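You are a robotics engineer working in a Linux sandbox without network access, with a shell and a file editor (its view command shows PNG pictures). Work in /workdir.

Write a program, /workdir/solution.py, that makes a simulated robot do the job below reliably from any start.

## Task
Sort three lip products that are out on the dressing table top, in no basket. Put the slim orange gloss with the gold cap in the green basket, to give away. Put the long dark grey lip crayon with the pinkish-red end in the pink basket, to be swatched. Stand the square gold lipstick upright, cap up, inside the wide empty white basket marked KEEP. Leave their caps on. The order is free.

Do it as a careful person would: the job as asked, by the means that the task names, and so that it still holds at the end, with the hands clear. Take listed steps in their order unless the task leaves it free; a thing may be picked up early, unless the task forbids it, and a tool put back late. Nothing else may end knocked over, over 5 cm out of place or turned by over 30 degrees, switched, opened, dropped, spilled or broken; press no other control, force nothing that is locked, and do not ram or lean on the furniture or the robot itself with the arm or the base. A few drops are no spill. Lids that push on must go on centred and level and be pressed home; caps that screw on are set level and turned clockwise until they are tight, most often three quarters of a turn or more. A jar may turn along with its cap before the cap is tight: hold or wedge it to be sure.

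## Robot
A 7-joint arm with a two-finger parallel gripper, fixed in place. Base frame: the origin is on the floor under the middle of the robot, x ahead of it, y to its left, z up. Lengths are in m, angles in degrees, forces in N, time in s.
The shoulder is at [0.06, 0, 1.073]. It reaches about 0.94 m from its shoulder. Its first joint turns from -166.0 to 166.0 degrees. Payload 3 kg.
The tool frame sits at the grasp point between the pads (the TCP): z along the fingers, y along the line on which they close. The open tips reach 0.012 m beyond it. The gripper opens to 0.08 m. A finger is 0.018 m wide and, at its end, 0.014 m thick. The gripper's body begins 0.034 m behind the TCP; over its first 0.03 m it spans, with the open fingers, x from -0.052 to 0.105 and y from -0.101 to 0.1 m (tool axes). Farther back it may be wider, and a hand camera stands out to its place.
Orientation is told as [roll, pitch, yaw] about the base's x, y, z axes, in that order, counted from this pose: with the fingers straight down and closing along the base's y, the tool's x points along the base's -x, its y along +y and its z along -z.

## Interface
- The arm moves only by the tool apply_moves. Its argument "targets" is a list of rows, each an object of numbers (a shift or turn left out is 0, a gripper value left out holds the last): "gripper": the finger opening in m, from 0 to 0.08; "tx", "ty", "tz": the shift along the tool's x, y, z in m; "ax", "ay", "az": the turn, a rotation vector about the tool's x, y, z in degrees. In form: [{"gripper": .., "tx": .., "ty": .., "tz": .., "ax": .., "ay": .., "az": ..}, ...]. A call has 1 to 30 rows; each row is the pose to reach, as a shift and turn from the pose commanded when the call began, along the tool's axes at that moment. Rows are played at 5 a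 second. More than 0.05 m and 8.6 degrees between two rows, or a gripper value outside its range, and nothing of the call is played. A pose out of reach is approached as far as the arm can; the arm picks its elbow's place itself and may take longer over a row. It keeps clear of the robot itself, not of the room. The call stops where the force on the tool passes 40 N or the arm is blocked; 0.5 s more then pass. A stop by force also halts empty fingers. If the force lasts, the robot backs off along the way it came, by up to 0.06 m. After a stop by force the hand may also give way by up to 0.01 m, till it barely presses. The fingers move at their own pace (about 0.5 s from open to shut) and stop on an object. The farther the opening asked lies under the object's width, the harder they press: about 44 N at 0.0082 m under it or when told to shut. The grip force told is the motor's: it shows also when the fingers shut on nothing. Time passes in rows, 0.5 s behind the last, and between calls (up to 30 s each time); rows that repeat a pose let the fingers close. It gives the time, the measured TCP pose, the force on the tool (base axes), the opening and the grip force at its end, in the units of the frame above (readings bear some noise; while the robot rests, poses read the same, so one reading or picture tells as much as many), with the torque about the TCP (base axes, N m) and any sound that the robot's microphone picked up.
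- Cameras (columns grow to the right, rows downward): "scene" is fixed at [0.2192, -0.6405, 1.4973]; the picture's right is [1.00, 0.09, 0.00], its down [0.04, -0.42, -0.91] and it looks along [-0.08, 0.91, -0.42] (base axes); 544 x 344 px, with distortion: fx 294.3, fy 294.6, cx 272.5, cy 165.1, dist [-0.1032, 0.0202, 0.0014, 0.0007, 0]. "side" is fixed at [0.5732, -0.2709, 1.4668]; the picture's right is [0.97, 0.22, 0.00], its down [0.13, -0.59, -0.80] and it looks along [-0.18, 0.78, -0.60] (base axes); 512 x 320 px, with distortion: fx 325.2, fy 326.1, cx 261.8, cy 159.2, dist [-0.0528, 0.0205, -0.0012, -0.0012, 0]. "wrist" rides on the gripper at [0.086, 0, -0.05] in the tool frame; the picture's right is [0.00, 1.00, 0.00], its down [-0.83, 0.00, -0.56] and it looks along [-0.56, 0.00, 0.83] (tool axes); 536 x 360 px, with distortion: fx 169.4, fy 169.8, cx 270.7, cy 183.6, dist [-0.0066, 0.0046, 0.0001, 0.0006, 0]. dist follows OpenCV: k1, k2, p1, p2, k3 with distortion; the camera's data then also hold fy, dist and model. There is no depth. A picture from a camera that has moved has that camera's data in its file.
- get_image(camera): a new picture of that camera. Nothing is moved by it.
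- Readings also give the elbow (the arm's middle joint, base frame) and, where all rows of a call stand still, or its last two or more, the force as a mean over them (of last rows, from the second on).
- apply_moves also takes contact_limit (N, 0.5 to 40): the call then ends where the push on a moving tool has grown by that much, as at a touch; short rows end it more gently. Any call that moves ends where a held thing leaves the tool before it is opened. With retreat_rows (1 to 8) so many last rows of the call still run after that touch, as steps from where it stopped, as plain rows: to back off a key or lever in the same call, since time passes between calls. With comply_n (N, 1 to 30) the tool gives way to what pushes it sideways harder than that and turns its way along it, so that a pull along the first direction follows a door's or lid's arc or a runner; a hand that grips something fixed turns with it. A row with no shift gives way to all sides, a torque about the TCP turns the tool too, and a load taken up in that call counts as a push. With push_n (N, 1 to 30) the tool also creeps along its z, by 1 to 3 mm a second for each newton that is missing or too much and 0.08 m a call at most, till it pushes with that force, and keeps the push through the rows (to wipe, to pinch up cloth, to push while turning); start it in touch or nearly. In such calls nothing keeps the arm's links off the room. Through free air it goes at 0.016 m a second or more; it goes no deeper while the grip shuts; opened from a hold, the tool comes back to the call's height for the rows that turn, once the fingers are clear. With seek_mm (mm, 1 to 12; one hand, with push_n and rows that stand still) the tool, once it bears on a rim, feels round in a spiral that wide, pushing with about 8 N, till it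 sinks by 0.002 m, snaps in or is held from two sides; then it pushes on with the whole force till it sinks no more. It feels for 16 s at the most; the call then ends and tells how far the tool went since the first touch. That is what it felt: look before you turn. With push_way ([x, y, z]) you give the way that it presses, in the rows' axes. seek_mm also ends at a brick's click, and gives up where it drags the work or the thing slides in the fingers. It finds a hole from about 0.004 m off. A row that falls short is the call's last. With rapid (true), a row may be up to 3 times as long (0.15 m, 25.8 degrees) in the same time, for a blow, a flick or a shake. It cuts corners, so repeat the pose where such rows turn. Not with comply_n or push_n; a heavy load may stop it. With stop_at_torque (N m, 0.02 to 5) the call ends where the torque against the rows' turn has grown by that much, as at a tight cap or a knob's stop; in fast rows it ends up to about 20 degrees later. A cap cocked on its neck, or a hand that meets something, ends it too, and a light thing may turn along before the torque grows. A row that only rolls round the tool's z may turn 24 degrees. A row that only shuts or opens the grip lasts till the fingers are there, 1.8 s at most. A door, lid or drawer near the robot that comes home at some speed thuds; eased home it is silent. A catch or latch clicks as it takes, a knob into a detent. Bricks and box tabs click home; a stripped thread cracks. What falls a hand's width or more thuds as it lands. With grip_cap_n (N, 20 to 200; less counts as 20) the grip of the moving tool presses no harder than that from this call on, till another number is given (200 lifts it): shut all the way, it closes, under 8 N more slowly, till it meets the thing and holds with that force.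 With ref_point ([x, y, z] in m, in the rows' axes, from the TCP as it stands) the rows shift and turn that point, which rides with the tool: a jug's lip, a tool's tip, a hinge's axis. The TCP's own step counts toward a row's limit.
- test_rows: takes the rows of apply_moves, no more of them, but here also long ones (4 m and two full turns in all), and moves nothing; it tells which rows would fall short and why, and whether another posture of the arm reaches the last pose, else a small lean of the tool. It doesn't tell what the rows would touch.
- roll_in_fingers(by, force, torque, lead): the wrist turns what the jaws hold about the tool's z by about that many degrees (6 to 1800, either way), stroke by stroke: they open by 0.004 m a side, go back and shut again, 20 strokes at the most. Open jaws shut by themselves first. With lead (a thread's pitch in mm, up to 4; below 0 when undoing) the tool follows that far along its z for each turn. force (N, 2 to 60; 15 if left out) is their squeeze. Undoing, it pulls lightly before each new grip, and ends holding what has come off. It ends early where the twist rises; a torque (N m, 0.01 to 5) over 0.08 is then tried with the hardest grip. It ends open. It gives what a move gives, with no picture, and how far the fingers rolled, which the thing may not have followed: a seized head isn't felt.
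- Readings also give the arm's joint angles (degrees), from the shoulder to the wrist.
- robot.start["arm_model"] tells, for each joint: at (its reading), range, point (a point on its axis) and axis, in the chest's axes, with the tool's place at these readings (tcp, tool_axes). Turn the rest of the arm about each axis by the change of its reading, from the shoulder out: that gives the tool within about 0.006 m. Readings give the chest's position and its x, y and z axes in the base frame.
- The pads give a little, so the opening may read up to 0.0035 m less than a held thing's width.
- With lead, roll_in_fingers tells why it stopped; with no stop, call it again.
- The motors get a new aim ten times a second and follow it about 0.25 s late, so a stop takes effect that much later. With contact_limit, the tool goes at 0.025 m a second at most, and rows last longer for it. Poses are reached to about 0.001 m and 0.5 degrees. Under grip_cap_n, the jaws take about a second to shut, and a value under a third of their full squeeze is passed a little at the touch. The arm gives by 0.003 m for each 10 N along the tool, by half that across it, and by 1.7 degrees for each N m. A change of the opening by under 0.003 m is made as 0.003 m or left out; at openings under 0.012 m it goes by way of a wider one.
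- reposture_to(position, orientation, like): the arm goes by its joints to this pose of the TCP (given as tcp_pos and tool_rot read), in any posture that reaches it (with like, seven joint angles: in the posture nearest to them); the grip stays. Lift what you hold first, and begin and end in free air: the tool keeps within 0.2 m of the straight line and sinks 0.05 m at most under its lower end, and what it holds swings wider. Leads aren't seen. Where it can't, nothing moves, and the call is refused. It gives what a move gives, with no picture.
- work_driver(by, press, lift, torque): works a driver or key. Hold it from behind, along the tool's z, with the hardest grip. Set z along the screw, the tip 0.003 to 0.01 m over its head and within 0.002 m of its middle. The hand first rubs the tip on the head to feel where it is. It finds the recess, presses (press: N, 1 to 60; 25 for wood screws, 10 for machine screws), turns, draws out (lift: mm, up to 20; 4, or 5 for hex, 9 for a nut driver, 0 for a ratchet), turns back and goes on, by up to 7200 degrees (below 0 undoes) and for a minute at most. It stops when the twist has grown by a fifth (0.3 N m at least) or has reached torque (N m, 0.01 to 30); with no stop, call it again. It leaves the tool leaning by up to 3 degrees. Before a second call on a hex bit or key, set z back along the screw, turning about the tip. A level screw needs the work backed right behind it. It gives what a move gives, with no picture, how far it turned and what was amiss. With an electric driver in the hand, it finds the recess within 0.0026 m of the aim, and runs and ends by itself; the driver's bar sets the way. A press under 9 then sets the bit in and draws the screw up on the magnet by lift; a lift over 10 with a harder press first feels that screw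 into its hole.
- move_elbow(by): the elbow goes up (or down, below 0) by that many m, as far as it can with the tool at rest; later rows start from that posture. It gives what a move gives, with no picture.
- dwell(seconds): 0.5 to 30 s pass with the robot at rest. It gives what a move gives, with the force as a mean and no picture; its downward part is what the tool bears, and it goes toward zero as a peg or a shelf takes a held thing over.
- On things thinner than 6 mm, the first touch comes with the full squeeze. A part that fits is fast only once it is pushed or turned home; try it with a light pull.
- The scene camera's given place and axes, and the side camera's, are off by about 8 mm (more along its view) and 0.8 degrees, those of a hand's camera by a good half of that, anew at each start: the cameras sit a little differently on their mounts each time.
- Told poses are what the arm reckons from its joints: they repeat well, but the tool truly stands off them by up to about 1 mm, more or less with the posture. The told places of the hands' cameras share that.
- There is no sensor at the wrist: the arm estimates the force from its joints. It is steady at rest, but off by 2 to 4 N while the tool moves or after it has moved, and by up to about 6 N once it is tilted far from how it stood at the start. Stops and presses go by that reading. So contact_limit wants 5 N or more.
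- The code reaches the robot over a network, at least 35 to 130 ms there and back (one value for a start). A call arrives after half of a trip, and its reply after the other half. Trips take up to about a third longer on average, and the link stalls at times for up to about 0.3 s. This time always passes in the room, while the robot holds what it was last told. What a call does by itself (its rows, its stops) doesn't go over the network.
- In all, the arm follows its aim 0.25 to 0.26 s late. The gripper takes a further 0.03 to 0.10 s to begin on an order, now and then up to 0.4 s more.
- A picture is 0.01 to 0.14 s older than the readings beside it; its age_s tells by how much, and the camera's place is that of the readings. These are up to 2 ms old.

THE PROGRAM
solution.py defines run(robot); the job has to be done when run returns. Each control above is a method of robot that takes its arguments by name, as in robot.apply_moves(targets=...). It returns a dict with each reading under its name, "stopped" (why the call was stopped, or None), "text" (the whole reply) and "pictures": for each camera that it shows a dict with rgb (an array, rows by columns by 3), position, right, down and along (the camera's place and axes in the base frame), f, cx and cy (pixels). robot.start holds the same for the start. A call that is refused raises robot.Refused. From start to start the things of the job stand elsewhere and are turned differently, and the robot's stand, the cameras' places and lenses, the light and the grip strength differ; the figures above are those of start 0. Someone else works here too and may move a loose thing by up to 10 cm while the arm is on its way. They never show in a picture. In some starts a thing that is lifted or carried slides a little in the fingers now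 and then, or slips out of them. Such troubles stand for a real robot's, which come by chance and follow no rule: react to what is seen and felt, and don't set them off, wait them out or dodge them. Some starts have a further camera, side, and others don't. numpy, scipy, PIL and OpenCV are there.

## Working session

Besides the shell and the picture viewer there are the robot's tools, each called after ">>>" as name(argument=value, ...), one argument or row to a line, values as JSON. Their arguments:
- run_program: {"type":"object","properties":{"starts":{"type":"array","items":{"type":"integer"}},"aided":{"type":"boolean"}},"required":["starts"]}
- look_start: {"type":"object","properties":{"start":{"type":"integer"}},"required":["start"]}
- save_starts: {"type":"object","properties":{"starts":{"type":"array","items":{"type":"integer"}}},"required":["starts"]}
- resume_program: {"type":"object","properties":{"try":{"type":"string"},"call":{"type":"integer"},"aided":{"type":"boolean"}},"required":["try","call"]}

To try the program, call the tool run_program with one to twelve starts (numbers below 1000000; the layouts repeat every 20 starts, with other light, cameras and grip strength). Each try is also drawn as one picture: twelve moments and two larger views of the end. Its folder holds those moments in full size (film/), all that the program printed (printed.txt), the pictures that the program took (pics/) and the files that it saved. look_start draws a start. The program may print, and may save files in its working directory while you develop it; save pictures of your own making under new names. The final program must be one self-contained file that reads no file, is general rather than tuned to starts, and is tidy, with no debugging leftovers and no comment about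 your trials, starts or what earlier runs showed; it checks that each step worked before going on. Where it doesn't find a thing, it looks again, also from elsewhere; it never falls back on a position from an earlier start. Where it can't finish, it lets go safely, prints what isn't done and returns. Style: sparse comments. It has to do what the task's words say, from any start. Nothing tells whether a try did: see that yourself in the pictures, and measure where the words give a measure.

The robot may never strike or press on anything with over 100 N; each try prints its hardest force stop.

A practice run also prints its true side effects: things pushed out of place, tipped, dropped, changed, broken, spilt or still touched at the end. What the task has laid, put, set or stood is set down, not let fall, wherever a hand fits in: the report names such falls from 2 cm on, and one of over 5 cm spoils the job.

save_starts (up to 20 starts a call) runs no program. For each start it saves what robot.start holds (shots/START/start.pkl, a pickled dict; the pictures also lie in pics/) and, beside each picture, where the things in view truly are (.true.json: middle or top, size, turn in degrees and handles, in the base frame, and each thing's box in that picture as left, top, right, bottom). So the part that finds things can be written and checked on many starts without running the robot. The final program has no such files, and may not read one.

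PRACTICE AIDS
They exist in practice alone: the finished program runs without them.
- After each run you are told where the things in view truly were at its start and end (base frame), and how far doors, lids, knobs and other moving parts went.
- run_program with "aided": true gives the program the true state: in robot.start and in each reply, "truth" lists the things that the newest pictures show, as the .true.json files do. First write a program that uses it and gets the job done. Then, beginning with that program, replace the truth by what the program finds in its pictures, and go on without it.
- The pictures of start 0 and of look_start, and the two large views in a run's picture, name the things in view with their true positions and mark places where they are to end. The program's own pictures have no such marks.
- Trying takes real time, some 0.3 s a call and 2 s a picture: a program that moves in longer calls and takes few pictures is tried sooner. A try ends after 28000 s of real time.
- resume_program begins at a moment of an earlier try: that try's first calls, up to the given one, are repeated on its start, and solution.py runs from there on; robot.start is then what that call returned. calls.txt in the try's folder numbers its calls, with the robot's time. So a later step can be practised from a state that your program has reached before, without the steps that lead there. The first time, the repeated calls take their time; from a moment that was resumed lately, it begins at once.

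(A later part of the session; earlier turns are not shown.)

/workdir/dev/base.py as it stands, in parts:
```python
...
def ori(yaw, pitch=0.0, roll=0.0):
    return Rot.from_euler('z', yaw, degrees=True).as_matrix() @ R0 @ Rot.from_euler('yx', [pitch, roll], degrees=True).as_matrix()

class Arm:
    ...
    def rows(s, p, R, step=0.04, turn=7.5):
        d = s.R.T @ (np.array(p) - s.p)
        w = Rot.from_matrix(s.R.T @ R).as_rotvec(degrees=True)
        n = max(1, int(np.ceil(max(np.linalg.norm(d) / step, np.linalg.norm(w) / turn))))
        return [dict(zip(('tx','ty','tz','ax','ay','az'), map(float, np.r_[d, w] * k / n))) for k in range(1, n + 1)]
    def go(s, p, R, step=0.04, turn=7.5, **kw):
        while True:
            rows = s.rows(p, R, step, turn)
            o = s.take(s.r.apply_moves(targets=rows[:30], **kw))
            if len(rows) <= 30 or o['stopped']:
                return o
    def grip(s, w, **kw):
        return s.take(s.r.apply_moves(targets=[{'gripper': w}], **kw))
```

View /workdir/runs/002_start10/film.png

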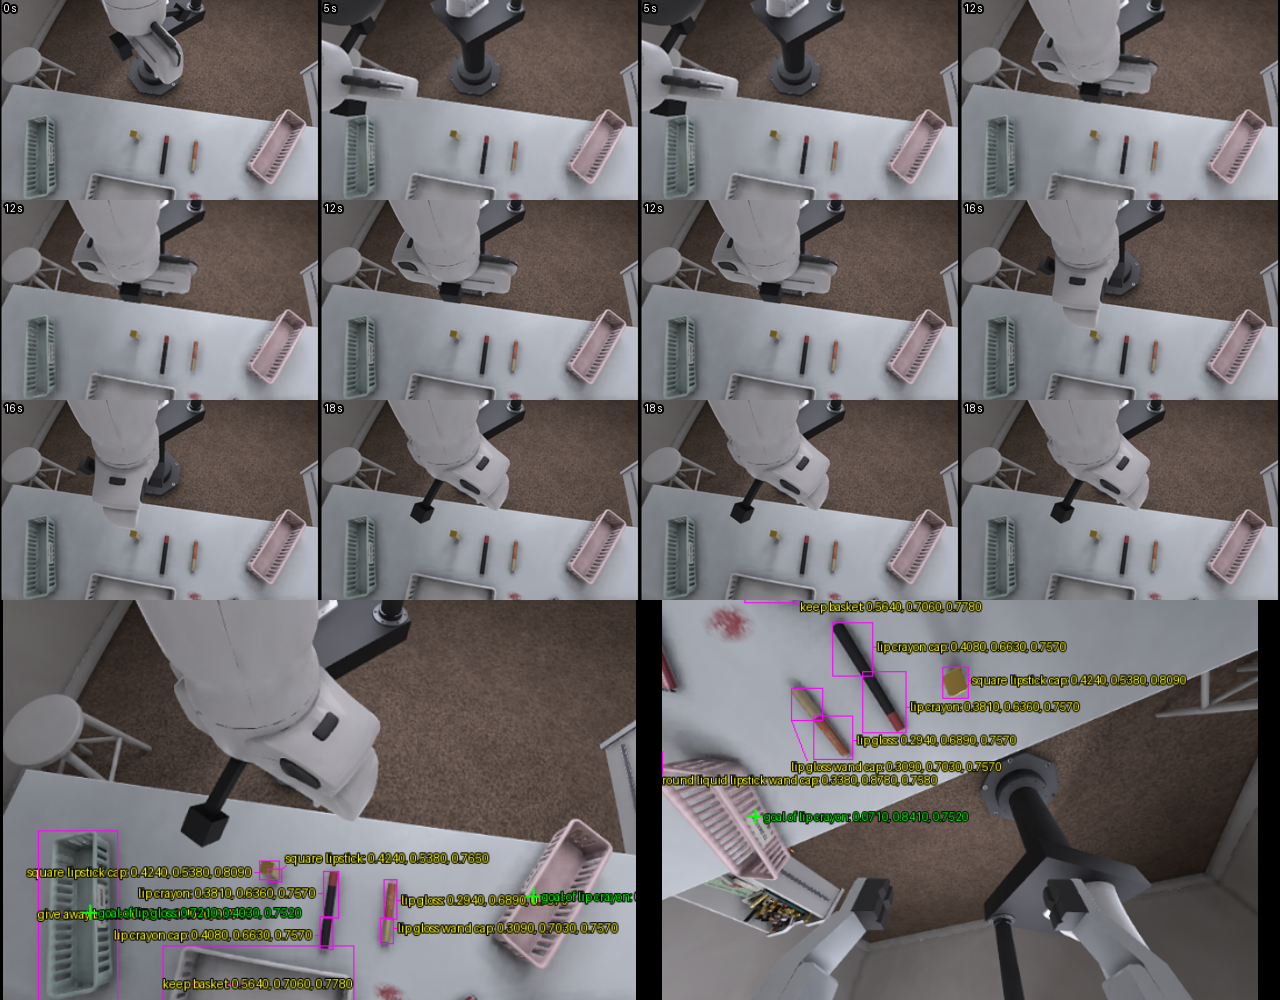

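```bash
cd /workdir/runs/002_start10/pics && python3 -c "
import cv2,numpy as np
a=np.hstack([cv2.imread(f) for f in ['002_wrist.png','005_wrist.png','007_wrist.png']])
b=np.hstack([cv2.resize(cv2.imread(f)[0:200,170:440],(536,397),interpolation=cv2.INTER_CUBIC) for f in ['012_side.png','015_side.png','018_side.png']])
cv2.imwrite('/tmp/a.png',np.vstack([a,b]))"
```

```text
(no output)
```

View /tmp/a.png

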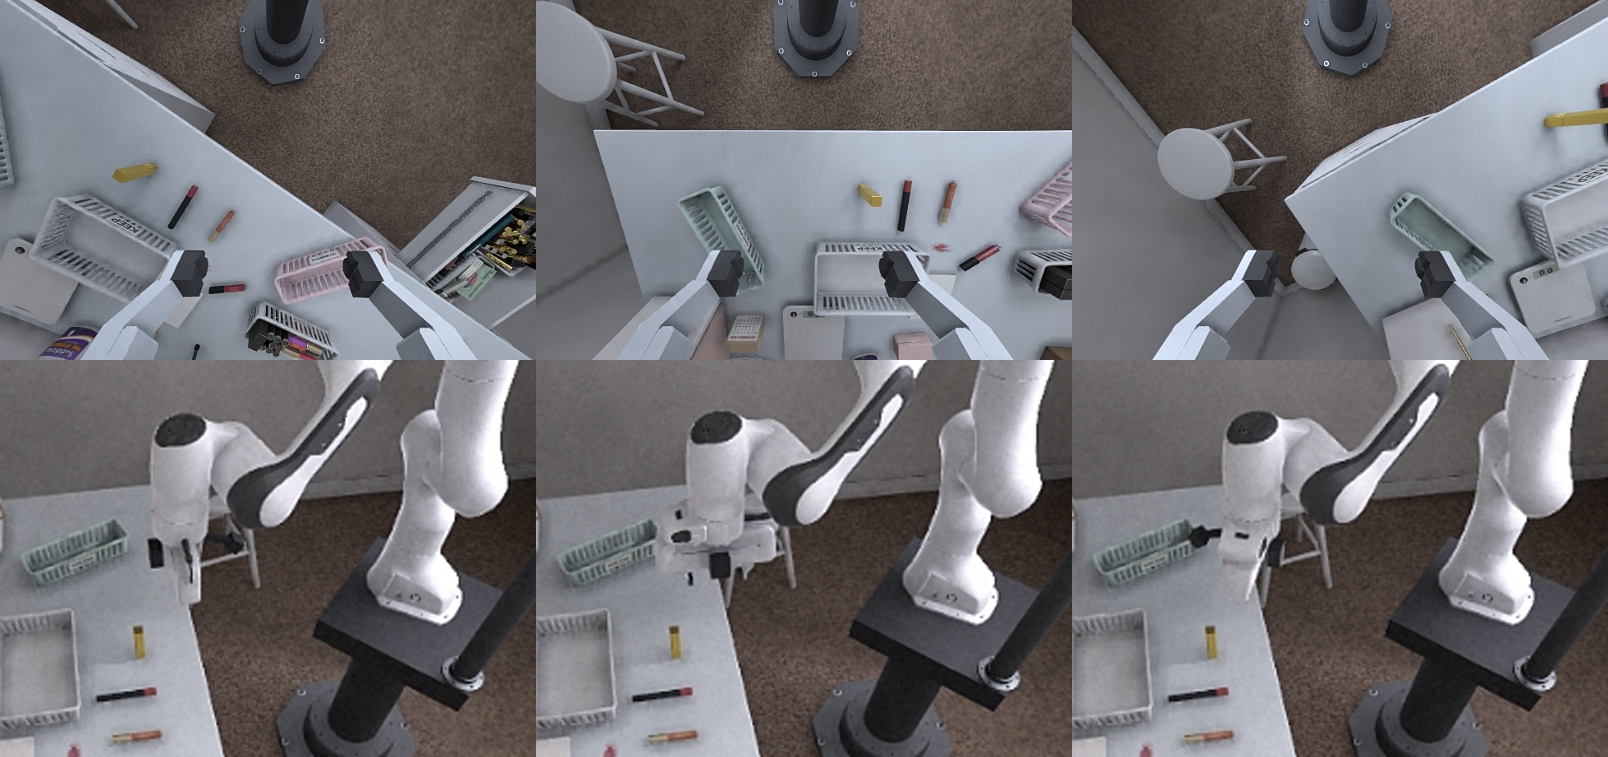

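```bash
cd /workdir && cat dev/base.py > solution.py; cat >> solution.py <<'EOF'

def run(robot):
    a = Arm(robot)
    log = []
    def shot(c='wrist'):
        o = robot.get_image(camera=c); o['p'] = a.p; o['R'] = a.R; log.append(o); return o
    az = 55
    u = np.array([np.cos(np.radians(az)), np.sin(np.radians(az)), 0])
    a.go(np.array([0.06, 0, 0.95]) + 0.6*u, ori(az))
    for z, pitch, yaw, roll in ((0.775, 0, 0, 0), (0.82, 0, 0, 0), (0.785, -15, 0, 0), (0.785, 15, 180, 0), (0.785, 0, 90, 15), (0.785, 0, 90, -15)):
        lo, hi = 0.7, 0.95
        for _ in range(8):
            m = (lo + hi) / 2
            t = robot.test_rows(targets=a.rows(np.array([0.06, 0, z]) + m*u, ori(az + yaw, pitch, roll), 0.04, 8))
            if t.get('would fall short') in (None, 'none') : lo = m; ok = t['text']
            else: hi = m; bad = t['text']
        print(z, pitch, yaw, roll, lo, bad)
    print(ok)
    c = np.array(robot.start['pictures']['scene']['position'])
    p = np.array([c[0], c[1], 1.12]) + 0.04*u
    for r in (0, 90, 180):
        R = ori(az, -90) @ Rot.from_euler('z', -r, degrees=True).as_matrix()
        o = a.go(p, R); print(o['text'])
        shot('scene')
        if r == 0:
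            a.grip(0.02); shot('scene'); shot(); a.grip(0.0); shot(); a.grip(0.08); shot()
    pickle.dump(log, open('log.pkl', 'wb'))
EOF
```

```text
(no output)
```

>>> run_program(
  starts=[12],
)

```text
start 12: the program ran to its end; ended at 19 s after 62 calls; force stops 0; side effects: none; picture: runs/003_start12/film.png
truly, at the start (base frame, m): lip gloss middle [0.365, 0.618, 0.757], turned -47.0 degrees; give away basket top [0.69, 0.321, 0.752], turned 148.0 degrees; lip crayon middle [0.451, 0.565, 0.757], turned -45.0 degrees; to swatch basket top [0.076, 0.823, 0.752], turned 119.0 degrees; square lipstick middle [0.495, 0.467, 0.765], turned -45.0 degrees; keep basket top [0.635, 0.635, 0.752], turned -45.0 degrees; square lipstick cap middle [0.495, 0.467, 0.809], turned -45.0 degrees; lip gloss wand cap middle [0.38, 0.632, 0.757], turned -47.0 degrees; lip crayon cap middle [0.479, 0.593, 0.757], turned -45.0 degrees; round liquid lipstick middle [0.386, 0.809, 0.758], turned -94.0 degrees
truly, at the end (base frame, m): lip gloss middle [0.365, 0.618, 0.757], turned -47.0 degrees; give away basket top [0.69, 0.321, 0.752], turned 148.0 degrees; lip crayon middle [0.451, 0.565, 0.757], turned -45.0 degrees; to swatch basket top [0.076, 0.823, 0.752], turned 119.0 degrees; keep basket top [0.635, 0.635, 0.752], turned -45.0 degrees; square lipstick cap middle [0.495, 0.467, 0.809], turned -45.0 degrees; lip crayon cap middle [0.479, 0.593, 0.757], turned -45.0 degrees; lip gloss wand cap middle [0.38, 0.632, 0.757], turned -47.0 degrees; keep basket middle [0.635, 0.635, 0.778], turned -45.0 degrees; round liquid lipstick wand cap middle [0.409, 0.808, 0.758], turned -94.0 degrees
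truly, parts that move: lipstick carton flap turns from 0 (shut) to 170 (open) degrees: -0 at the start, -0 to -0 on the way, -0 at the end
 the base axes)
0.785 -15 0 0 0.8513671875 would fall short: row 8 (row 8: the arm is stretched; short by 0.004 m and 0.0 degrees; no clear posture reaches the last pose from here)
0.785 15 180 0 0.8513671875 would fall short: row 23 (row 23: the arm is stretched; short by 0.004 m and 2.0 degrees; no clear posture reaches the last pose from here)
0.785 0 90 15 0.8513671875 would fall short: row 12 (row 12: the arm is stretched; short by 0.004 m and 1.0 degrees; no clear posture reaches the last pose from here)
0.785 0 90 -15 0.7498046875 would fall short: row 12 (row 12: the arm is stretched; short by 0.004 m and 1.0 degrees; no clear posture reaches the last pose from here; it does with the tool turned by [12.0, -9.0, 0.0] degrees about the base axes)
every row is in reach
time_s: 11.7
tcp_pos: [0.4234, 0.5301, 1.1082]
tool_rot: [1.5, -83.8, 53.2]
contact_force: [-3.1, 0.1, 2.0]
torque: [-0.18, -0.01, -0.27]
gripper_width: 0.08
finger_force: 0.0
joint angles: [-30.2, 69.2, 93.4, 129.8, -163.9, 43.5, 99.1]
elbow: [0.355, -0.0768, 1.1899]
out of reach, approached as far as the arm can: row 13 (row 13: joint 5 at its end (1 is at the shoulder); short by 0.012 m and 6.0 degrees)
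joints allow a turn about the tool's z of: [40.0, -320.0]
chest position: [0.0001, 0.0, 1.0729]
chest axes: [[1.0, 0.0, 0.0], [0.0, 1.0, 0.0], [0.0, 0.0, 1.0]]
time_s: 16.5
tcp_pos: [0.4245, 0.5298, 1.1088]
tool_rot: [-59.0, -77.7, 113.5]
contact_force: [-3.8, 1.0, 2.9]
torque: [-0.28, 0.11, -0.39]
gripper_width: 0.0796
finger_force: 0.0
joint angles: [-29.6, 77.9, 94.4, 130.6, -163.6, 46.8, 79.8]
elbow: [0.368, -0.0809, 1.1461]
out of reach, approached as far as the arm can: row 2 (row 2: joint 5 at its end (1 is at the shoulder); short by 0.002 m and 4.0 degrees)
joints allow a turn about the tool's z of: [50.0, -310.0]
chest position: [0.0001, 0.0, 1.0729]
chest axes: [[1.0, 0.0, 0.0], [0.0, 1.0, 0.0], [0.0, 0.0, 1.0]]
time_s: 18.6
tcp_pos: [0.4259, 0.5288, 1.1125]
tool_rot: [-83.5, -34.9, 137.8]
contact_force: [-3.7, 0.6, 2.6]
torque: [-0.22, 0.02, -0.32]
gripper_width: 0.0796
finger_force: 0.2
joint angles: [-30.1, 67.5, 93.9, 130.8, -163.7, 47.6, 46.1]
elbow: [0.3521, -0.0739, 1.1988]
out of reach, approached as far as the arm can: row 7 (row 7: joint 5 at its end (1 is at the shoulder); short by 0.002 m and 7.0 degrees)
joints allow a turn about the tool's z of: [80.0, -280.0]
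chest position: [0.0001, 0.0, 1.0729]
chest axes: [[1.0, 0.0, 0.0], [0.0, 1.0, 0.0], [0.0, 0.0, 1.0]]
```

```bash
cd /workdir && head -3 runs/003_start12/printed.txt | cut -c1-200; cat dev/base.py > solution.py; cat >> solution.py <<'EOF'

def run(robot):
    a = Arm(robot)
    log = []
    def shot(c='wrist'):
        o = robot.get_image(camera=c); o['p'] = a.p; o['R'] = a.R; log.append(o); return o
    s = robot.start['pictures']['side']
    a.go([0.4, 0.3, 1.15], ori(20))
    z = s['down'] / np.linalg.norm(s['down'])
    y = s['along'] - z * (z @ s['along']); y /= np.linalg.norm(y)
    R = np.c_[np.cross(y, z), y, z]
    p = s['position'] + 0.3*s['along'] + 0.045*z
    o = a.go(p, R); print(o['text'])
    shot('side'); a.grip(0.0); shot('side'); shot()
    o = a.go(p, R @ Rot.from_euler('z', 90, degrees=True).as_matrix()); print(o['text'])
    shot('side'); a.grip(0.03); shot('side'); shot(); a.grip(0.08); shot('side'); shot()
    pickle.dump(log, open('log.pkl', 'wb'))
EOF
```

```text
0.775 0 0 0 0.803515625 would fall short: row 7 (row 7: the arm is stretched; short by 0.004 m and 0.0 degrees; no clear posture reaches the last pose from here; it does with the tool turned by [30.0,
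0.82 0 0 0 0.8083984375 would fall short: row 7 (row 7: the arm is stretched; short by 0.004 m and 0.0 degrees; no clear posture reaches the last pose from here; it does with the tool turned by [30.0,
0.785 -15 0 0 0.8513671875 would fall short: row 8 (row 8: the arm is stretched; short by 0.004 m and 0.0 degrees; no clear posture reaches the last pose from here)
```

>>> run_program(
  starts=[0],
  aided=true,
)

```text
start 0: the program ran to its end; ended at 13 s after 14 calls; force stops 0; side effects: none; picture: runs/004_start0/film.png
truly, at the start (base frame, m): lip gloss middle [0.259, 0.653, 0.757], turned -47.0 degrees; lip crayon middle [0.345, 0.6, 0.757], turned -45.0 degrees; to swatch basket top [-0.019, 0.881, 0.752], turned 120.0 degrees; square lipstick middle [0.389, 0.502, 0.765], turned -45.0 degrees; keep basket top [0.529, 0.671, 0.752], turned -45.0 degrees
truly, at the end (base frame, m): lip gloss middle [0.259, 0.653, 0.757], turned -47.0 degrees; lip crayon middle [0.345, 0.6, 0.757], turned -45.0 degrees; square lipstick middle [0.389, 0.502, 0.765], turned -45.0 degrees; keep basket top [0.529, 0.671, 0.752], turned -45.0 degrees
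time_s: 5.9
tcp_pos: [0.526, -0.0633, 1.2519]
tool_rot: [-37.1, 0.0, 12.6]
contact_force: [-1.2, 1.7, -1.4]
torque: [-0.26, 0.18, 0.27]
gripper_width: 0.0799
finger_force: 0.1
joint angles: [1.6, -21.3, 3.8, 120.5, -36.3, 77.9, -0.5]
elbow: [0.0219, 0.004, 1.3969]
joints allow a turn about the tool's z of: [120.0, -210.0]
chest position: [0.0, 0.0, 1.0731]
chest axes: [[1.0, -0.0001, 0.0], [0.0001, 1.0, 0.0], [0.0, 0.0, 1.0]]
time_s: 10.2
tcp_pos: [0.5262, -0.0639, 1.2501]
tool_rot: [0.0, -37.2, -77.1]
contact_force: [-0.2, 1.2, -1.2]
torque: [-0.17, 0.24, 0.16]
gripper_width: 0.0
finger_force: 25.7
joint angles: [-10.0, -22.1, 13.1, 121.3, -32.8, 75.3, 86.7]
elbow: [0.0188, 0.026, 1.3959]
joints allow a turn about the tool's z of: [30.0, -300.0]
chest position: [0.0, 0.0, 1.0731]
chest axes: [[1.0, 0.0, 0.0], [0.0, 1.0, 0.0], [0.0, 0.0, 1.0]]
```

```bash
cd /workdir && cat > dev/handpic.py <<'EOF'
import pickle,cv2,numpy as np
L=pickle.load(open('runs/004_start0/log.pkl','rb'))
def proj(c,P):
    Q=(P-c['position'])@np.array([c['right'],c['down'],c['along']]).T
    x,y=Q[...,0]/Q[...,2],Q[...,1]/Q[...,2];k1,k2,p1,p2,k3=c['dist'];r=x*x+y*y;g=1+k1*r+k2*r*r
    return (c['f']*(x*g+2*p1*x*y+p2*(r+2*x*x))+c['cx']).astype('f4'),(c['fy']*(y*g+p1*(r+2*y*y)+2*p2*x*y)+c['cy']).astype('f4')
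out=[]
S=3000
for i,ax in ((0,0),(3,1),(6,1),(4,1)):
    o=L[i];c=o['pictures']['side']
    u,v=np.meshgrid(np.arange(-0.13,0.13,1/S),np.arange(-0.15,0.03,1/S))
    P=o['p']+u[...,None]*o['R'][:,ax]+v[...,None]*o['R'][:,2]
    im=cv2.remap(c['rgb'][...,::-1].copy(),*proj(c,P),cv2.INTER_CUBIC)
    g=im.copy()
    for k in range(-12,13,2):
        cv2.line(g,(int((k/100+0.13)*S),0),(int((k/100+0.13)*S),999),(0,255,255) if k else (0,0,255),1);cv2.putText(im,str(k),(int((k/100+0.13)*S),12),0,0.4,(0,255,0))
    for k in range(-14,3,2):
        cv2.line(g,(0,int((k/100+0.15)*S)),(999,int((k/100+0.15)*S)),(0,255,255) if k else (0,0,255),1);cv2.putText(im,str(k),(0,int((k/100+0.15)*S)),0,0.4,(0,255,0))
    out.append(cv2.addWeighted(im,0.75,g,0.25,0))
cv2.imwrite('/tmp/a.png',np.vstack([np.hstack(out[:2]),np.hstack(out[2:])]))
EOF
python3 dev/handpic.py
```

```text
(no output)
```

View /tmp/a.png

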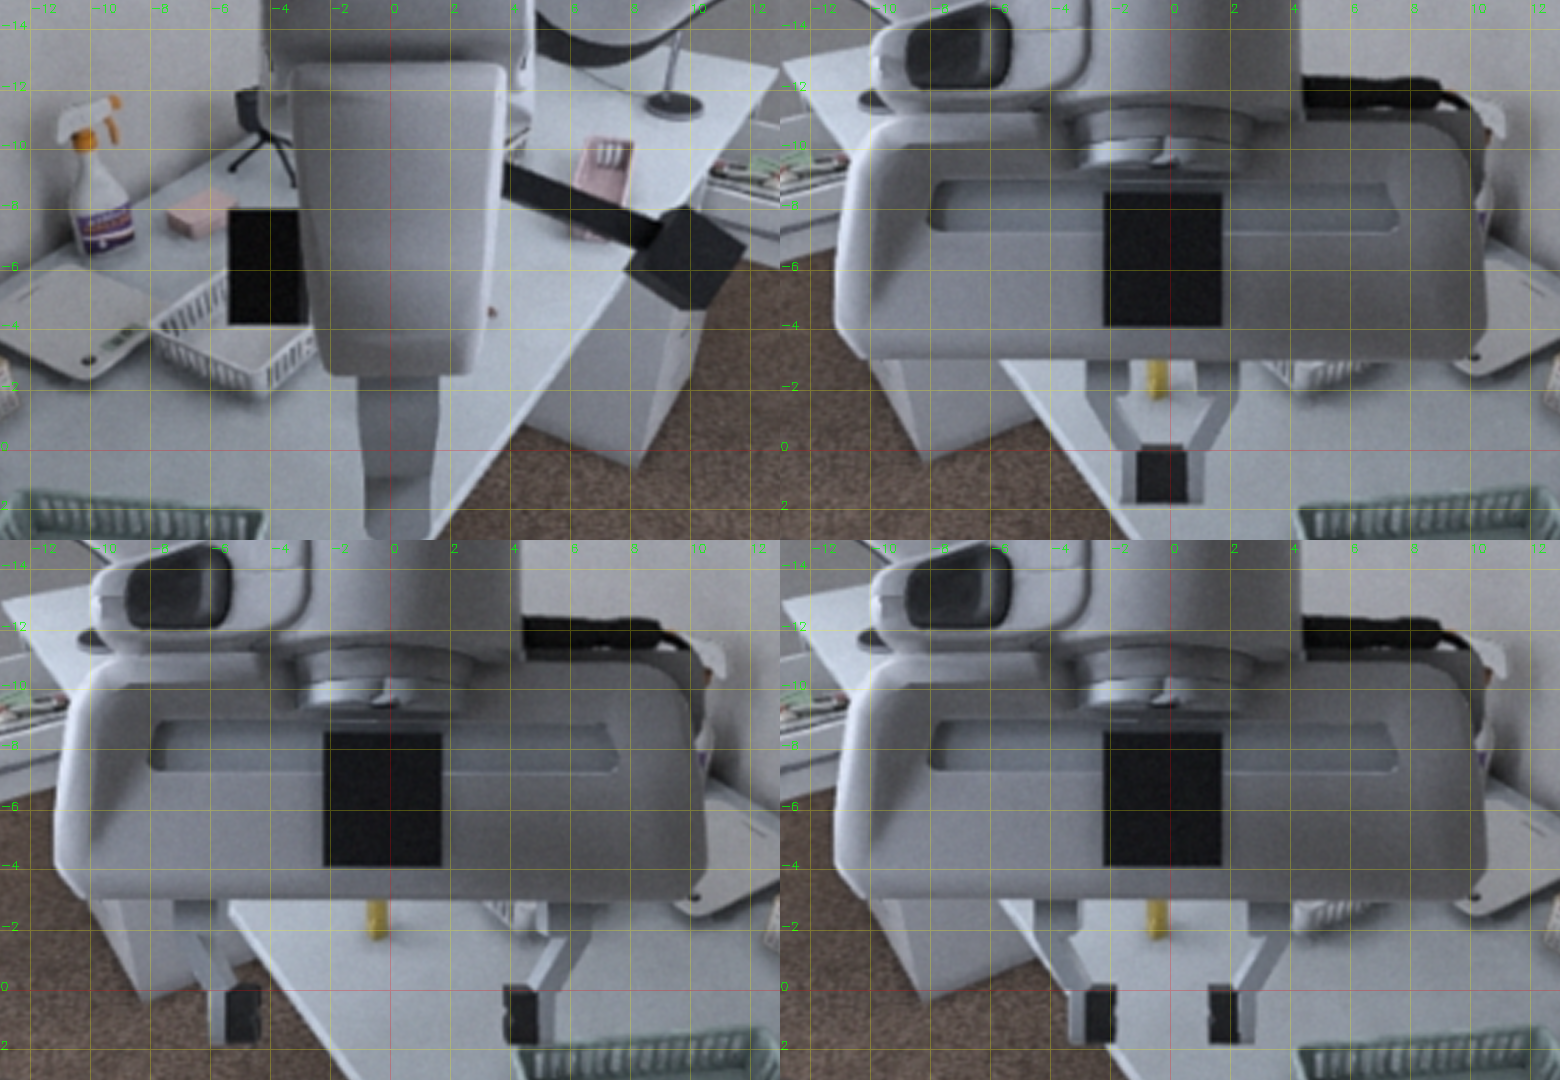

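```bash
cd /workdir && cat dev/base.py > solution.py; cat >> solution.py <<'EOF'

def run(robot):
    a = Arm(robot)
    log = []
    T = {}
    def upd(o):
        for t in o.get('truth', []):
            T[t['name']] = t
    upd(robot.start)
    def shot(c='wrist'):
        o = robot.get_image(camera=c); o['p'] = a.p; o['R'] = a.R; log.append(o); upd(o); return o
    def say(n, o):
        print(n, o['time_s'], o['stopped'], o['tcp_pos'], o['tool_rot'], o['contact_force'], o['torque'], o['gripper_width'], o['finger_force'], [k for k in o if 'sound' in k and print(o[k])])
    def pos(n):
        return np.array(T[n].get('centre', T[n].get('top')))
    def near(y, az, m=180):
        return az + (y - az + m/2) % m - m/2
    for az in (80, 45, 15):
        a.go([0.06 + 0.6*np.cos(np.radians(az)), 0.6*np.sin(np.radians(az)), 1.05], ori(az, 20)); shot()
    p = pos('square lipstick'); R = ori(45)
    a.go([p[0], p[1], 0.90], R); shot()
    a.grip(0.05)
    say('down', a.go([p[0], p[1], 0.812], R, 0.02)); shot()
    say('grip', a.grip(0.0, grip_cap_n=25)); shot()
    say('lift', a.go([p[0], p[1], 0.89], R, 0.02)); shot(); shot('side')
    k = pos('keep basket') - [0.02, 0.02, 0]
    say('over', a.go([k[0], k[1], 0.89], R, 0.03)); shot()
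    say('low', a.go([k[0], k[1], 0.825], R, 0.02))
    o = a.go([k[0], k[1], 0.80], R, 0.002, contact_limit=5); say('touch', o); print(o['text']); shot()
    say('open', a.grip(0.05)); shot()
    a.go([k[0], k[1], 0.9], R, 0.02); shot()
    print(T['square lipstick'], T['square lipstick cap'])
    for n, b, off in (('lip crayon', 'to swatch basket', 0.002), ('lip gloss', 'give away basket', 0.014)):
        p = pos(n); y = T[n]['yaw'] + 90; R = ori(y); p = p + off*np.array([np.cos(np.radians(y)), np.sin(np.radians(y)), 0])
        a.go([p[0], p[1], 0.9], R); shot()
        a.grip(0.035)
        a.go([p[0], p[1], 0.81], R); shot()
        say('low', a.go([p[0], p[1], 0.772], R, 0.02))
        say('touch', a.go([p[0], p[1], 0.755], R, 0.002, contact_limit=5))
        say('up', a.go([p[0], p[1], 0.7635], R, 0.002)); shot()
        say('grip', a.grip(0.0, grip_cap_n=30))
        say('lift', a.go([p[0], p[1], 0.87], R, 0.02)); shot()
        k = pos(b); az = np.degrees(np.arctan2(k[1], k[0] - 0.06)); R = ori(near(T[b]['yaw'], az))
        say('over', a.go([k[0], k[1], 0.87], R, 0.03)); shot()
        say('low', a.go([k[0], k[1], 0.80], R, 0.02))
        say('touch', a.go([k[0], k[1], 0.76], R, 0.002, contact_limit=5)); shot(); shot('side'); print(T[n], T[b])
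        say('open', a.grip(0.019)); shot(); print(T[n], T[b])
        say('up', a.go([k[0], k[1], 0.88], R, 0.02)); a.grip(0.08); shot(); print(T[n], T[b])
    pickle.dump(log, open('log.pkl', 'wb'))
EOF
```

```text
(no output)
```

>>> run_program(
  starts=[17],
  aided=true,
)

```text
start 17: the program ran to its end; ended at 85 s after 71 calls; force stops 2, the hardest at 43 N; side effects: swatch basket was pushed out of place; give basket was pushed out of place; picture: runs/005_start17/film.png
truly, at the start (base frame, m): lip gloss middle [0.295, 0.547, 0.757], turned -47.0 degrees; give away basket top [0.579, 0.192, 0.752], turned -98.0 degrees; lip crayon middle [0.381, 0.494, 0.757], turned -45.0 degrees; to swatch basket top [0.059, 0.68, 0.752], turned -71.0 degrees; square lipstick middle [0.424, 0.396, 0.765], turned -45.0 degrees; keep basket top [0.564, 0.564, 0.752], turned -45.0 degrees; to swatch basket middle [0.059, 0.68, 0.778], turned -71.0 degrees; lip gloss wand cap middle [0.31, 0.561, 0.757], turned -47.0 degrees; square lipstick cap middle [0.424, 0.396, 0.809], turned -45.0 degrees; lip crayon cap middle [0.408, 0.522, 0.757], turned -45.0 degrees
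truly, at the end (base frame, m): lip gloss middle [0.296, 0.551, 0.757], turned -47.0 degrees; give away basket top [0.663, 0.19, 0.752], turned -77.0 degrees; lip crayon middle [0.399, 0.422, 0.757], turned -33.0 degrees; to swatch basket top [0.306, 0.56, 0.767], turned -137.0 degrees; square lipstick middle [0.545, 0.544, 0.768], turned -45.0 degrees; keep basket top [0.565, 0.565, 0.752], turned -45.0 degrees; give away basket middle [0.663, 0.19, 0.778], turned -77.0 degrees; lip crayon cap middle [0.42, 0.455, 0.757], turned -33.0 degrees; right unit top drawer middle [0.775, 0.223, 0.612], slid to 0.0 (shut 0.0, open 0.4); square lipstick cap middle [0.545, 0.544, 0.811], turned -45.0 degrees; keep basket middle [0.565, 0.565, 0.778], turned -45.0 degrees; cooler door middle [0.956, 0.299, 0.88], turned to 0.0 degrees (shut 0.0, open 115.0); parcel scale tare button middle [0.784, 0.53, 0.769], slid to -0.0 (shut 0.0, open 0.002); desk calendar middle [0.902, 0.47, 0.785], turned -45.0 degrees
truly, parts that move: lipstick carton flap turns from 0 (shut) to 170 (open) degrees: -0 at the start, -0 to -0 on the way, -0 at the end; lipstick carton flap turns from 0 (shut) to 170 (open) degrees: -0 at the start, -0 to -0 on the way, -0 at the end; parcel scale tare button slides from 0 (shut) to 2 (open) mm: -0 at the start, -0 to -0 on the way, -0 at the end; cooler door turns from 0 (shut) to 115 (open) degrees: 0 at the start, 0 to 0 on the way, 0 at the end; right unit top drawer slides from 0 (shut) to 400 (open) mm: 0 at the start, 0 to 0 on the way, 0 at the end; make-up remover spray trigger turns from 0 (shut) to 20 (open) degrees: -0 at the start, -0 to -0 on the way, -0 at the end; lipstick carton flap turns from 0 (shut) to 170 (open) degrees: -0 at the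 start, -0 to -0 on the way, -0 at the end; right unit second drawer slides from 0 (shut) to 400 (open) mm: 0 at the start, 0 to 0 on the way, 0 at the end
on the tool changed by as much as was asked; the commanded pose now lies on the row's line, as far along as the tool got [0.3052, 0.5564, 0.7874] [0.0, -0.1, 43.0] [0.4, 0.6, 1.2] [-0.14, -0.03, -0.05] 0.0191 0.1 []
up 69.5 stopped in row 12: the force on the tool passed its limit at 43 N (the readings are from after the stop); the commanded pose is now the measured one [0.3063, 0.5602, 0.7872] [0.2, -0.5, 43.1] [-0.4, -1.7, 5.6] [-0.09, 0.08, -0.04] 0.0191 0.1 []
grip 71.1 None [0.3064, 0.5606, 0.7873] [0.2, -0.5, 43.1] [0.1, -1.0, 4.7] [0.03, -0.04, -0.06] 0.0132 25.3 []
lift 72.7 None [0.3052, 0.5555, 0.8689] [-0.1, -0.2, 43.1] [0.3, 0.1, -0.9] [-0.03, 0.02, -0.07] 0.0132 25.1 []
over 74.7 stopped in row 8: the held thing left the tool; the commanded pose is now the measured one [0.4264, 0.3938, 0.8693] [0.4, -0.2, 60.4] [-0.4, -0.5, 0.8] [-0.07, -0.17, 0.01] 0.0 17.9 []
low 78.2 None [0.5794, 0.1919, 0.7996] [0.2, 0.1, 82.0] [0.5, 1.0, -0.2] [-0.08, -0.13, 0.03] 0.0 17.8 []
touch 80.7 stopped in row 10: the force on the tool changed by as much as was asked; the commanded pose now lies on the row's line, as far along as the tool got [0.5799, 0.1927, 0.7849] [0.1, 0.1, 81.9] [0.1, 1.2, -1.7] [-0.11, -0.11, -0.05] 0.0 17.5 []
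{'name': 'lip gloss', 'centre': [0.296, 0.551, 0.757], 'size': [0.015, 0.015, 0.07], 'yaw': -47.0, 'tilt': 90, 'foot_top_z': [0.749, 0.766]} {'name': 'give away basket', 'centre': [0.649, 0.191, 0.778], 'size': [0.255, 0.083, 0.056], 'yaw': -77.0, 'tilt': 0, 'foot_top_z': [0.75, 0.806], 'handles': [[0.62, 0.312, 0.804], [0.677, 0.07, 0.804]]}
open 82.0 None [0.5798, 0.1927, 0.7848] [0.1, 0.1, 81.9] [0.1, 1.3, -1.6] [-0.1, -0.11, -0.06] 0.019 0.0 []
{'name': 'lip gloss', 'centre': [0.296, 0.551, 0.757], 'size': [0.015, 0.015, 0.07], 'yaw': -47.0, 'tilt': 90, 'foot_top_z': [0.749, 0.766]} {'name': 'give away basket', 'centre': [0.663, 0.19, 0.778], 'size': [0.255, 0.083, 0.056], 'yaw': -77.0, 'tilt': 0, 'foot_top_z': [0.75, 0.806], 'handles': [[0.634, 0.311, 0.804], [0.691, 0.068, 0.804]]}
up 83.7 None [0.5775, 0.1913, 0.8803] [-0.1, 0.0, 81.9] [0.0, -0.7, -0.1] [-0.06, 0.05, -0.18] 0.019 0.1 []
{'name': 'lip gloss', 'centre': [0.296, 0.551, 0.757], 'size': [0.015, 0.015, 0.07], 'yaw': -47.0, 'tilt': 90, 'foot_top_z': [0.749, 0.766]} {'name': 'give away basket', 'centre': [0.663, 0.19, 0.778], 'size': [0.255, 0.083, 0.056], 'yaw': -77.0, 'tilt': 0, 'foot_top_z': [0.75, 0.806], 'handles': [[0.634, 0.311, 0.804], [0.691, 0.068, 0.804]]}
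```

```bash
cd /workdir && sed 's/the commanded pose now lies on the row.s line, as far along as the tool got//; s/the force on the tool changed by as much as was asked/TOUCH/' runs/005_start17/printed.txt | cut -c1-260 | head -42; python3 -c "
import pickle,cv2,numpy as np
L=pickle.load(open('runs/005_start17/log.pkl','rb'))
ims=[]
for i,o in enumerate(L):
    im=cv2.resize(list(o['pictures'].values())[0]['rgb'][...,::-1],(536,360));cv2.putText(im,str(i),(5,25),0,0.8,(0,255,255),2);ims.append(im)
ims=[ims[i] for i in (3,4,5,6,8,11,13,15,16,17,18,20)]
cv2.imwrite('/tmp/a.png',np.vstack([np.hstack(ims[i:i+3]) for i in range(0,12,3)]))"
```

```text
down 13.0 None [0.4238, 0.3958, 0.8115] [-0.1, 0.0, 45.3] [0.5, 0.0, 1.9] [-0.08, 0.0, 0.13] 0.05 0.0 []
grip 14.6 None [0.4237, 0.3958, 0.8117] [-0.1, -0.1, 45.3] [0.6, 0.0, 1.9] [-0.06, 0.01, 0.13] 0.0191 24.6 []
lift 16.1 None [0.4249, 0.3958, 0.8897] [0.3, 0.2, 44.8] [-0.3, 0.9, -0.7] [-0.15, -0.07, 0.04] 0.0191 24.8 []
over 18.3 None [0.543, 0.5448, 0.8907] [-0.1, 0.1, 44.9] [1.2, -0.9, 0.5] [0.05, 0.03, -0.03] 0.0191 24.8 []
low 20.0 None [0.5444, 0.5442, 0.8245] [-0.1, 0.0, 45.4] [-0.3, 0.4, 1.1] [-0.02, -0.12, 0.0] 0.0191 24.4 []
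touch 22.4 stopped in row 9: TOUCH;  [0.5445, 0.5442, 0.8144] [-0.1, 0.1, 44.9] [-0.8, -0.2, 1.8] [-0.04, -0.13, 0.04] 0.0191 25.3 []
time_s: 22.4
tcp_pos: [0.5445, 0.5442, 0.8144]
tool_rot: [-0.1, 0.1, 44.9]
contact_force: [-0.8, -0.2, 1.8]
torque: [-0.04, -0.13, 0.04]
gripper_width: 0.0191
finger_force: 25.3
joint angles: [51.2, 50.6, -3.7, 80.3, 3.6, 49.3, 1.6]
elbow: [0.25, 0.2282, 1.2101]
joints allow a turn about the tool's z of: [130.0, -230.0]
chest position: [0.0, -0.0001, 1.073]
chest axes: [[1.0, 0.0, 0.0], [0.0, 1.0, 0.0], [0.0, 0.0, 1.0]]
stopped in row 9: TOUCH; 
open 23.5 None [0.5445, 0.5442, 0.8143] [-0.1, 0.1, 44.9] [-0.7, 0.0, 1.1] [-0.04, -0.15, 0.04] 0.05 0.1 []
{'name': 'square lipstick', 'centre': [0.545, 0.544, 0.768], 'size': [0.02, 0.02, 0.031], 'yaw': -45.0, 'tilt': 0, 'foot_top_z': [0.752, 0.783]} {'name': 'square lipstick cap', 'centre': [0.545, 0.544, 0.811], 'size': [0.02, 0.02, 0.055], 'yaw': -45.0, 'tilt':
low 30.5 None [0.3826, 0.4945, 0.7719] [-0.2, -0.1, 44.7] [-0.1, -0.2, 1.2] [-0.06, -0.09, 0.01] 0.0351 0.0 []
touch 32.5 stopped in row 7: TOUCH;  [0.3827, 0.4952, 0.7633] [0.2, 0.1, 44.8] [-0.4, -1.3, 2.5] [0.03, -0.02, 0.02] 0.0351 0.1 []
up 33.3 None [0.3827, 0.4953, 0.7633] [0.2, 0.1, 44.8] [-0.2, -1.2, 2.2] [0.04, -0.01, 0.02] 0.0351 0.0 []
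grip 34.8 None [0.3823, 0.4951, 0.7632] [0.0, -0.1, 45.1] [-0.2, 0.1, 1.5] [0.05, -0.01, 0.09] 0.0134 24.7 []
lift 36.6 None [0.3815, 0.4954, 0.87] [-0.1, 0.0, 45.1] [0.2, -0.1, -0.6] [0.08, -0.1, 0.01] 0.0134 24.3 []
over 39.9 None [0.0601, 0.6817, 0.8712] [-0.1, -0.1, 108.7] [1.5, 0.4, 0.6] [-0.06, 0.04, 0.02] 0.0134 25.3 []
low 41.4 None [0.0592, 0.6797, 0.7989] [0.0, -0.1, 109.1] [-0.4, 0.5, 2.8] [-0.12, -0.13, 0.08] 0.0134 25.4 []
touch 45.4 stopped in row 17: TOUCH;  [0.0589, 0.6801, 0.773] [0.0, 0.2, 109.2] [0.8, 0.3, 1.5] [-0.19, 0.01, -0.03] 0.0134 25.0 []
{'name': 'lip crayon', 'centre': [0.059, 0.678, 0.767], 'size': [0.014, 0.014, 0.118], 'yaw': 19.0, 'tilt': 90, 'foot_top_z': [0.758, 0.776]} {'name': 'to swatch basket', 'centre': [0.06, 0.681, 0.778], 'size': [0.255, 0.083, 0.056], 'yaw': -71.0, 'tilt': 0, '
open 46.8 None [0.0585, 0.6788, 0.7729] [0.0, 0.2, 109.2] [1.0, 0.5, 0.2] [-0.2, 0.09, -0.05] 0.0187 0.1 []
{'name': 'lip crayon', 'centre': [0.059, 0.677, 0.76], 'size': [0.014, 0.014, 0.118], 'yaw': 19.0, 'tilt': 90, 'foot_top_z': [0.751, 0.768]} {'name': 'to swatch basket', 'centre': [0.058, 0.679, 0.778], 'size': [0.255, 0.083, 0.056], 'yaw': -71.0, 'tilt': 0, '
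up 48.6 None [0.0597, 0.6803, 0.8798] [0.0, 0.1, 108.7] [0.9, 0.7, 0.7] [-0.12, 0.08, 0.02] 0.0187 0.1 []
{'name': 'lip crayon', 'centre': [0.06, 0.679, 0.866], 'size': [0.014, 0.014, 0.118], 'yaw': 19.0, 'tilt': 90, 'foot_top_z': [0.857, 0.874]} {'name': 'to swatch basket', 'centre': [0.059, 0.681, 0.884], 'size': [0.255, 0.083, 0.056], 'yaw': -71.0, 'tilt': 0, '
low 65.5 stopped in row 2: the force on the tool passed its limit at 40 N (the readings are from after the stop); the commanded pose is now the measured one [0.3052, 0.5562, 0.7874] [0.0, -0.1, 43.1] [1.0, 0.4, 0.9] [-0.08, 0.0, -0.03] 0.0191 0.2 []
touch 66.6 stopped in row 3: TOUCH;  [0.3052, 0.5564, 0.7874] [0.0, -0.1, 43.0] [0.4, 0.6, 1.2] [-0.14, -0.03, -0.05] 0.0191 0.1 []
up 69.5 stopped in row 12: the force on the tool passed its limit at 43 N (the readings are from after the stop); the commanded pose is now the measured one [0.3063, 0.5602, 0.7872] [0.2, -0.5, 43.1] [-0.4, -1.7, 5.6] [-0.09, 0.08, -0.04] 0.0191 0.1 []
grip 71.1 None [0.3064, 0.5606, 0.7873] [0.2, -0.5, 43.1] [0.1, -1.0, 4.7] [0.03, -0.04, -0.06] 0.0132 25.3 []
lift 72.7 None [0.3052, 0.5555, 0.8689] [-0.1, -0.2, 43.1] [0.3, 0.1, -0.9] [-0.03, 0.02, -0.07] 0.0132 25.1 []
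over 74.7 stopped in row 8: the held thing left the tool; the commanded pose is now the measured one [0.4264, 0.3938, 0.8693] [0.4, -0.2, 60.4] [-0.4, -0.5, 0.8] [-0.07, -0.17, 0.01] 0.0 17.9 []
low 78.2 None [0.5794, 0.1919, 0.7996] [0.2, 0.1, 82.0] [0.5, 1.0, -0.2] [-0.08, -0.13, 0.03] 0.0 17.8 []
touch 80.7 stopped in row 10: TOUCH;  [0.5799, 0.1927, 0.7849] [0.1, 0.1, 81.9] [0.1, 1.2, -1.7] [-0.11, -0.11, -0.05] 0.0 17.5 []
```

View /tmp/a.png

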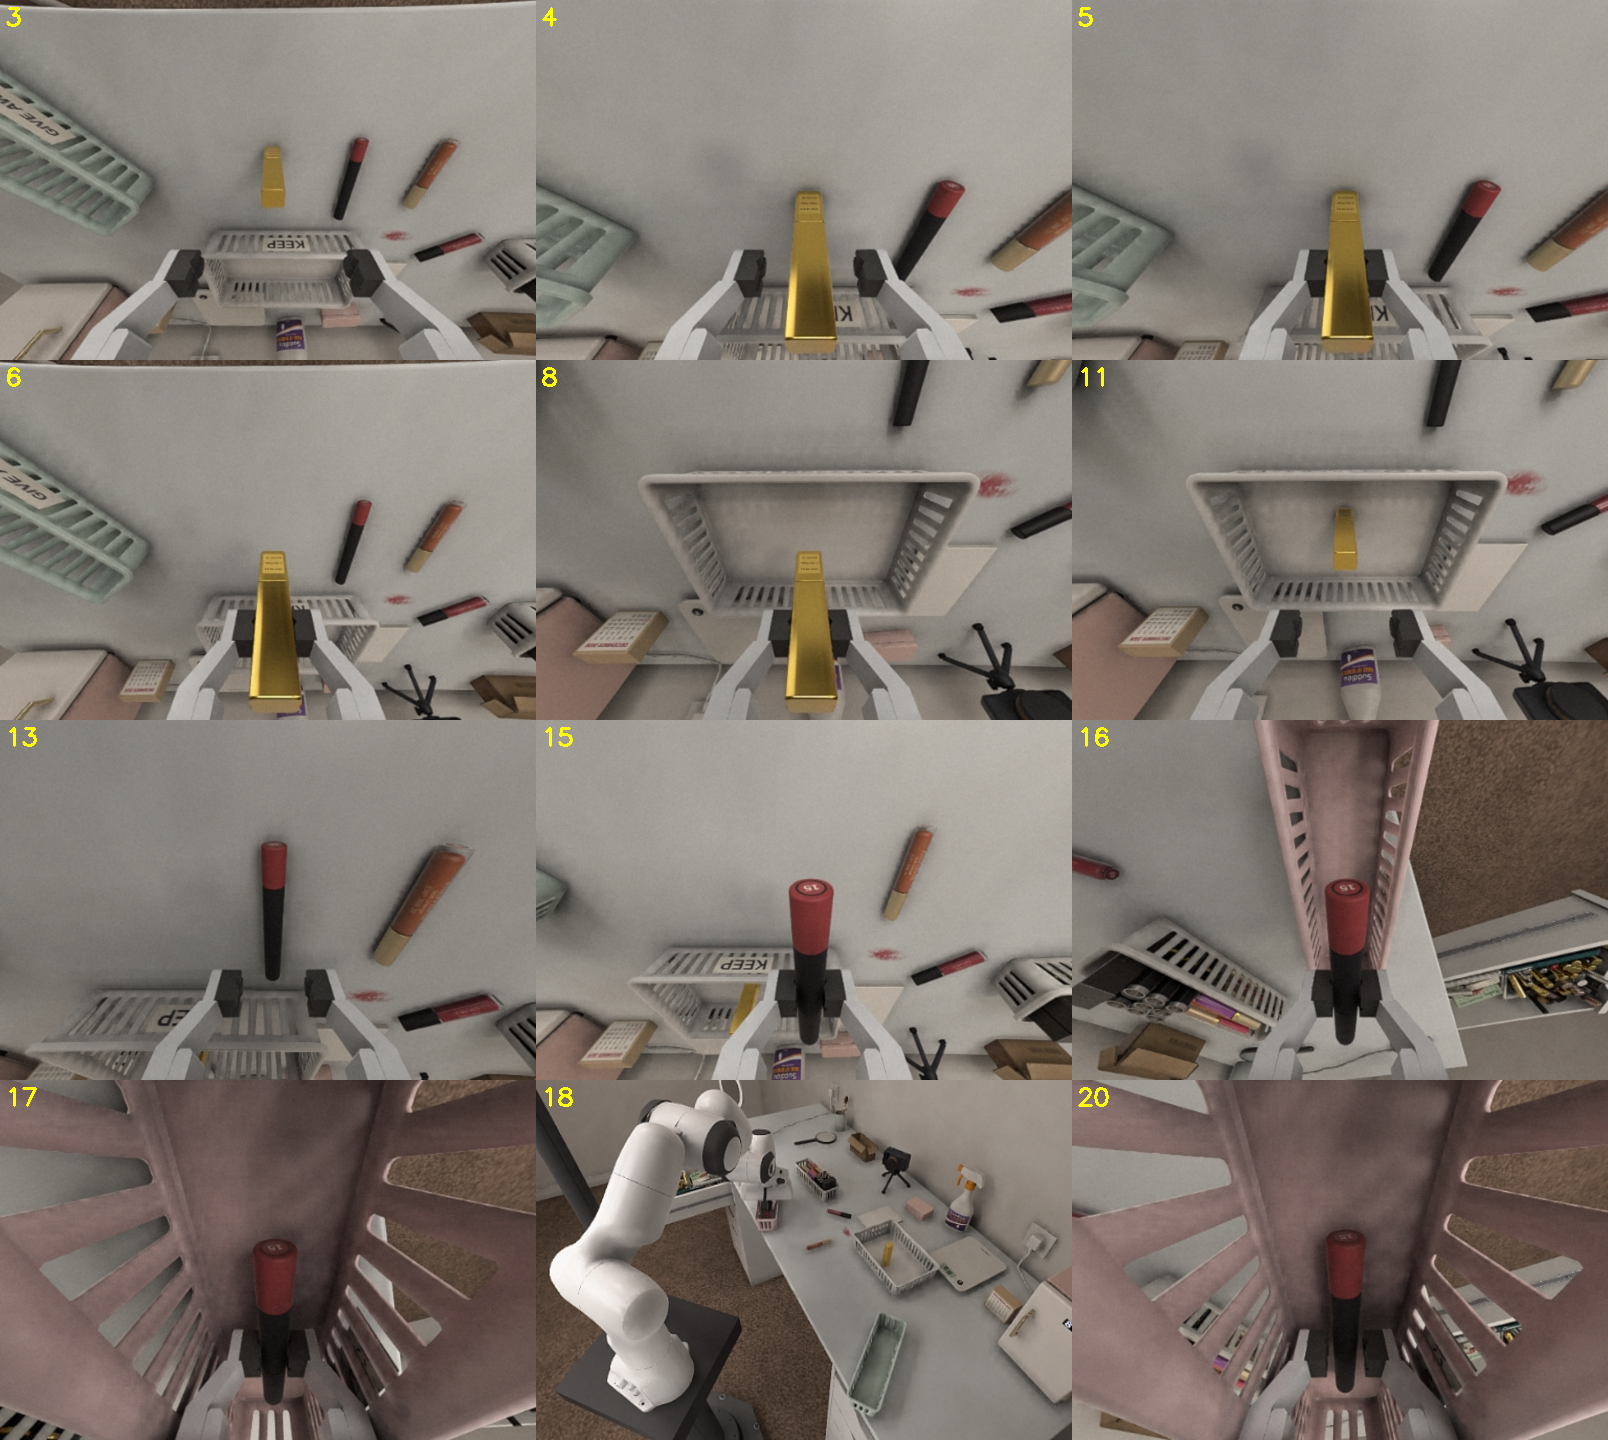

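```bash
cd /workdir && cat dev/base.py > solution.py; cat >> solution.py <<'EOF'

SURVEY = [(88, 0.66, 1.02, 0, 10, 0), (72, 0.64, 0.99, -45, 5, 0), (60, 0.62, 1.04, 45, 25, 0),
          (46, 0.66, 1.02, -15, -10, 0), (33, 0.62, 0.99, 50, 10, 0), (18, 0.66, 1.02, 0, 15, 0)]

def run(robot):
    a = Arm(robot)
    log = []
    T = {}
    def upd(o):
        for t in o.get('truth', []):
            T[t['name']] = t
    upd(robot.start)
    def shot(tag):
        o = robot.get_image(camera='wrist'); o['tag'] = tag; o['p'] = a.p; o['R'] = a.R; o['w'] = a.o['gripper_width']; log.append(o); upd(o); o['T'] = dict(T); return o
    def pos(n):
        return np.array(T[n].get('centre', T[n].get('top')))
    def near(y, az, m=180):
        return az + (y - az + m/2) % m - m/2
    S = SURVEY if a.p[1] > a.p[0] else SURVEY[::-1]
    for az, r, z, y, p, q in S:
        a.go([0.06 + r*np.cos(np.radians(az)), r*np.sin(np.radians(az)), z], ori(az + y, p, q)); shot('survey')
    for n in ('give away basket', 'keep basket', 'square lipstick', 'lip crayon', 'lip gloss', 'to swatch basket'):
        k = pos(n); az = np.degrees(np.arctan2(k[1], k[0] - 0.06)); r = np.hypot(k[0] - 0.06, k[1])
        if r > 0.78:
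            k[:2] -= (r - 0.78) * np.array([np.cos(np.radians(az)), np.sin(np.radians(az))])
        y = near(T[n]['yaw'] + (0 if n in ('give away basket', 'to swatch basket') else 90), az)
        a.go([k[0], k[1], 0.89], ori(y)); shot(n)
        if n == 'lip crayon':
            a.go([k[0], k[1], 0.86], ori(y + 25, 15)); shot(n)
    pickle.dump(log, open('log.pkl', 'wb'))
EOF
```

```text
(no output)
```

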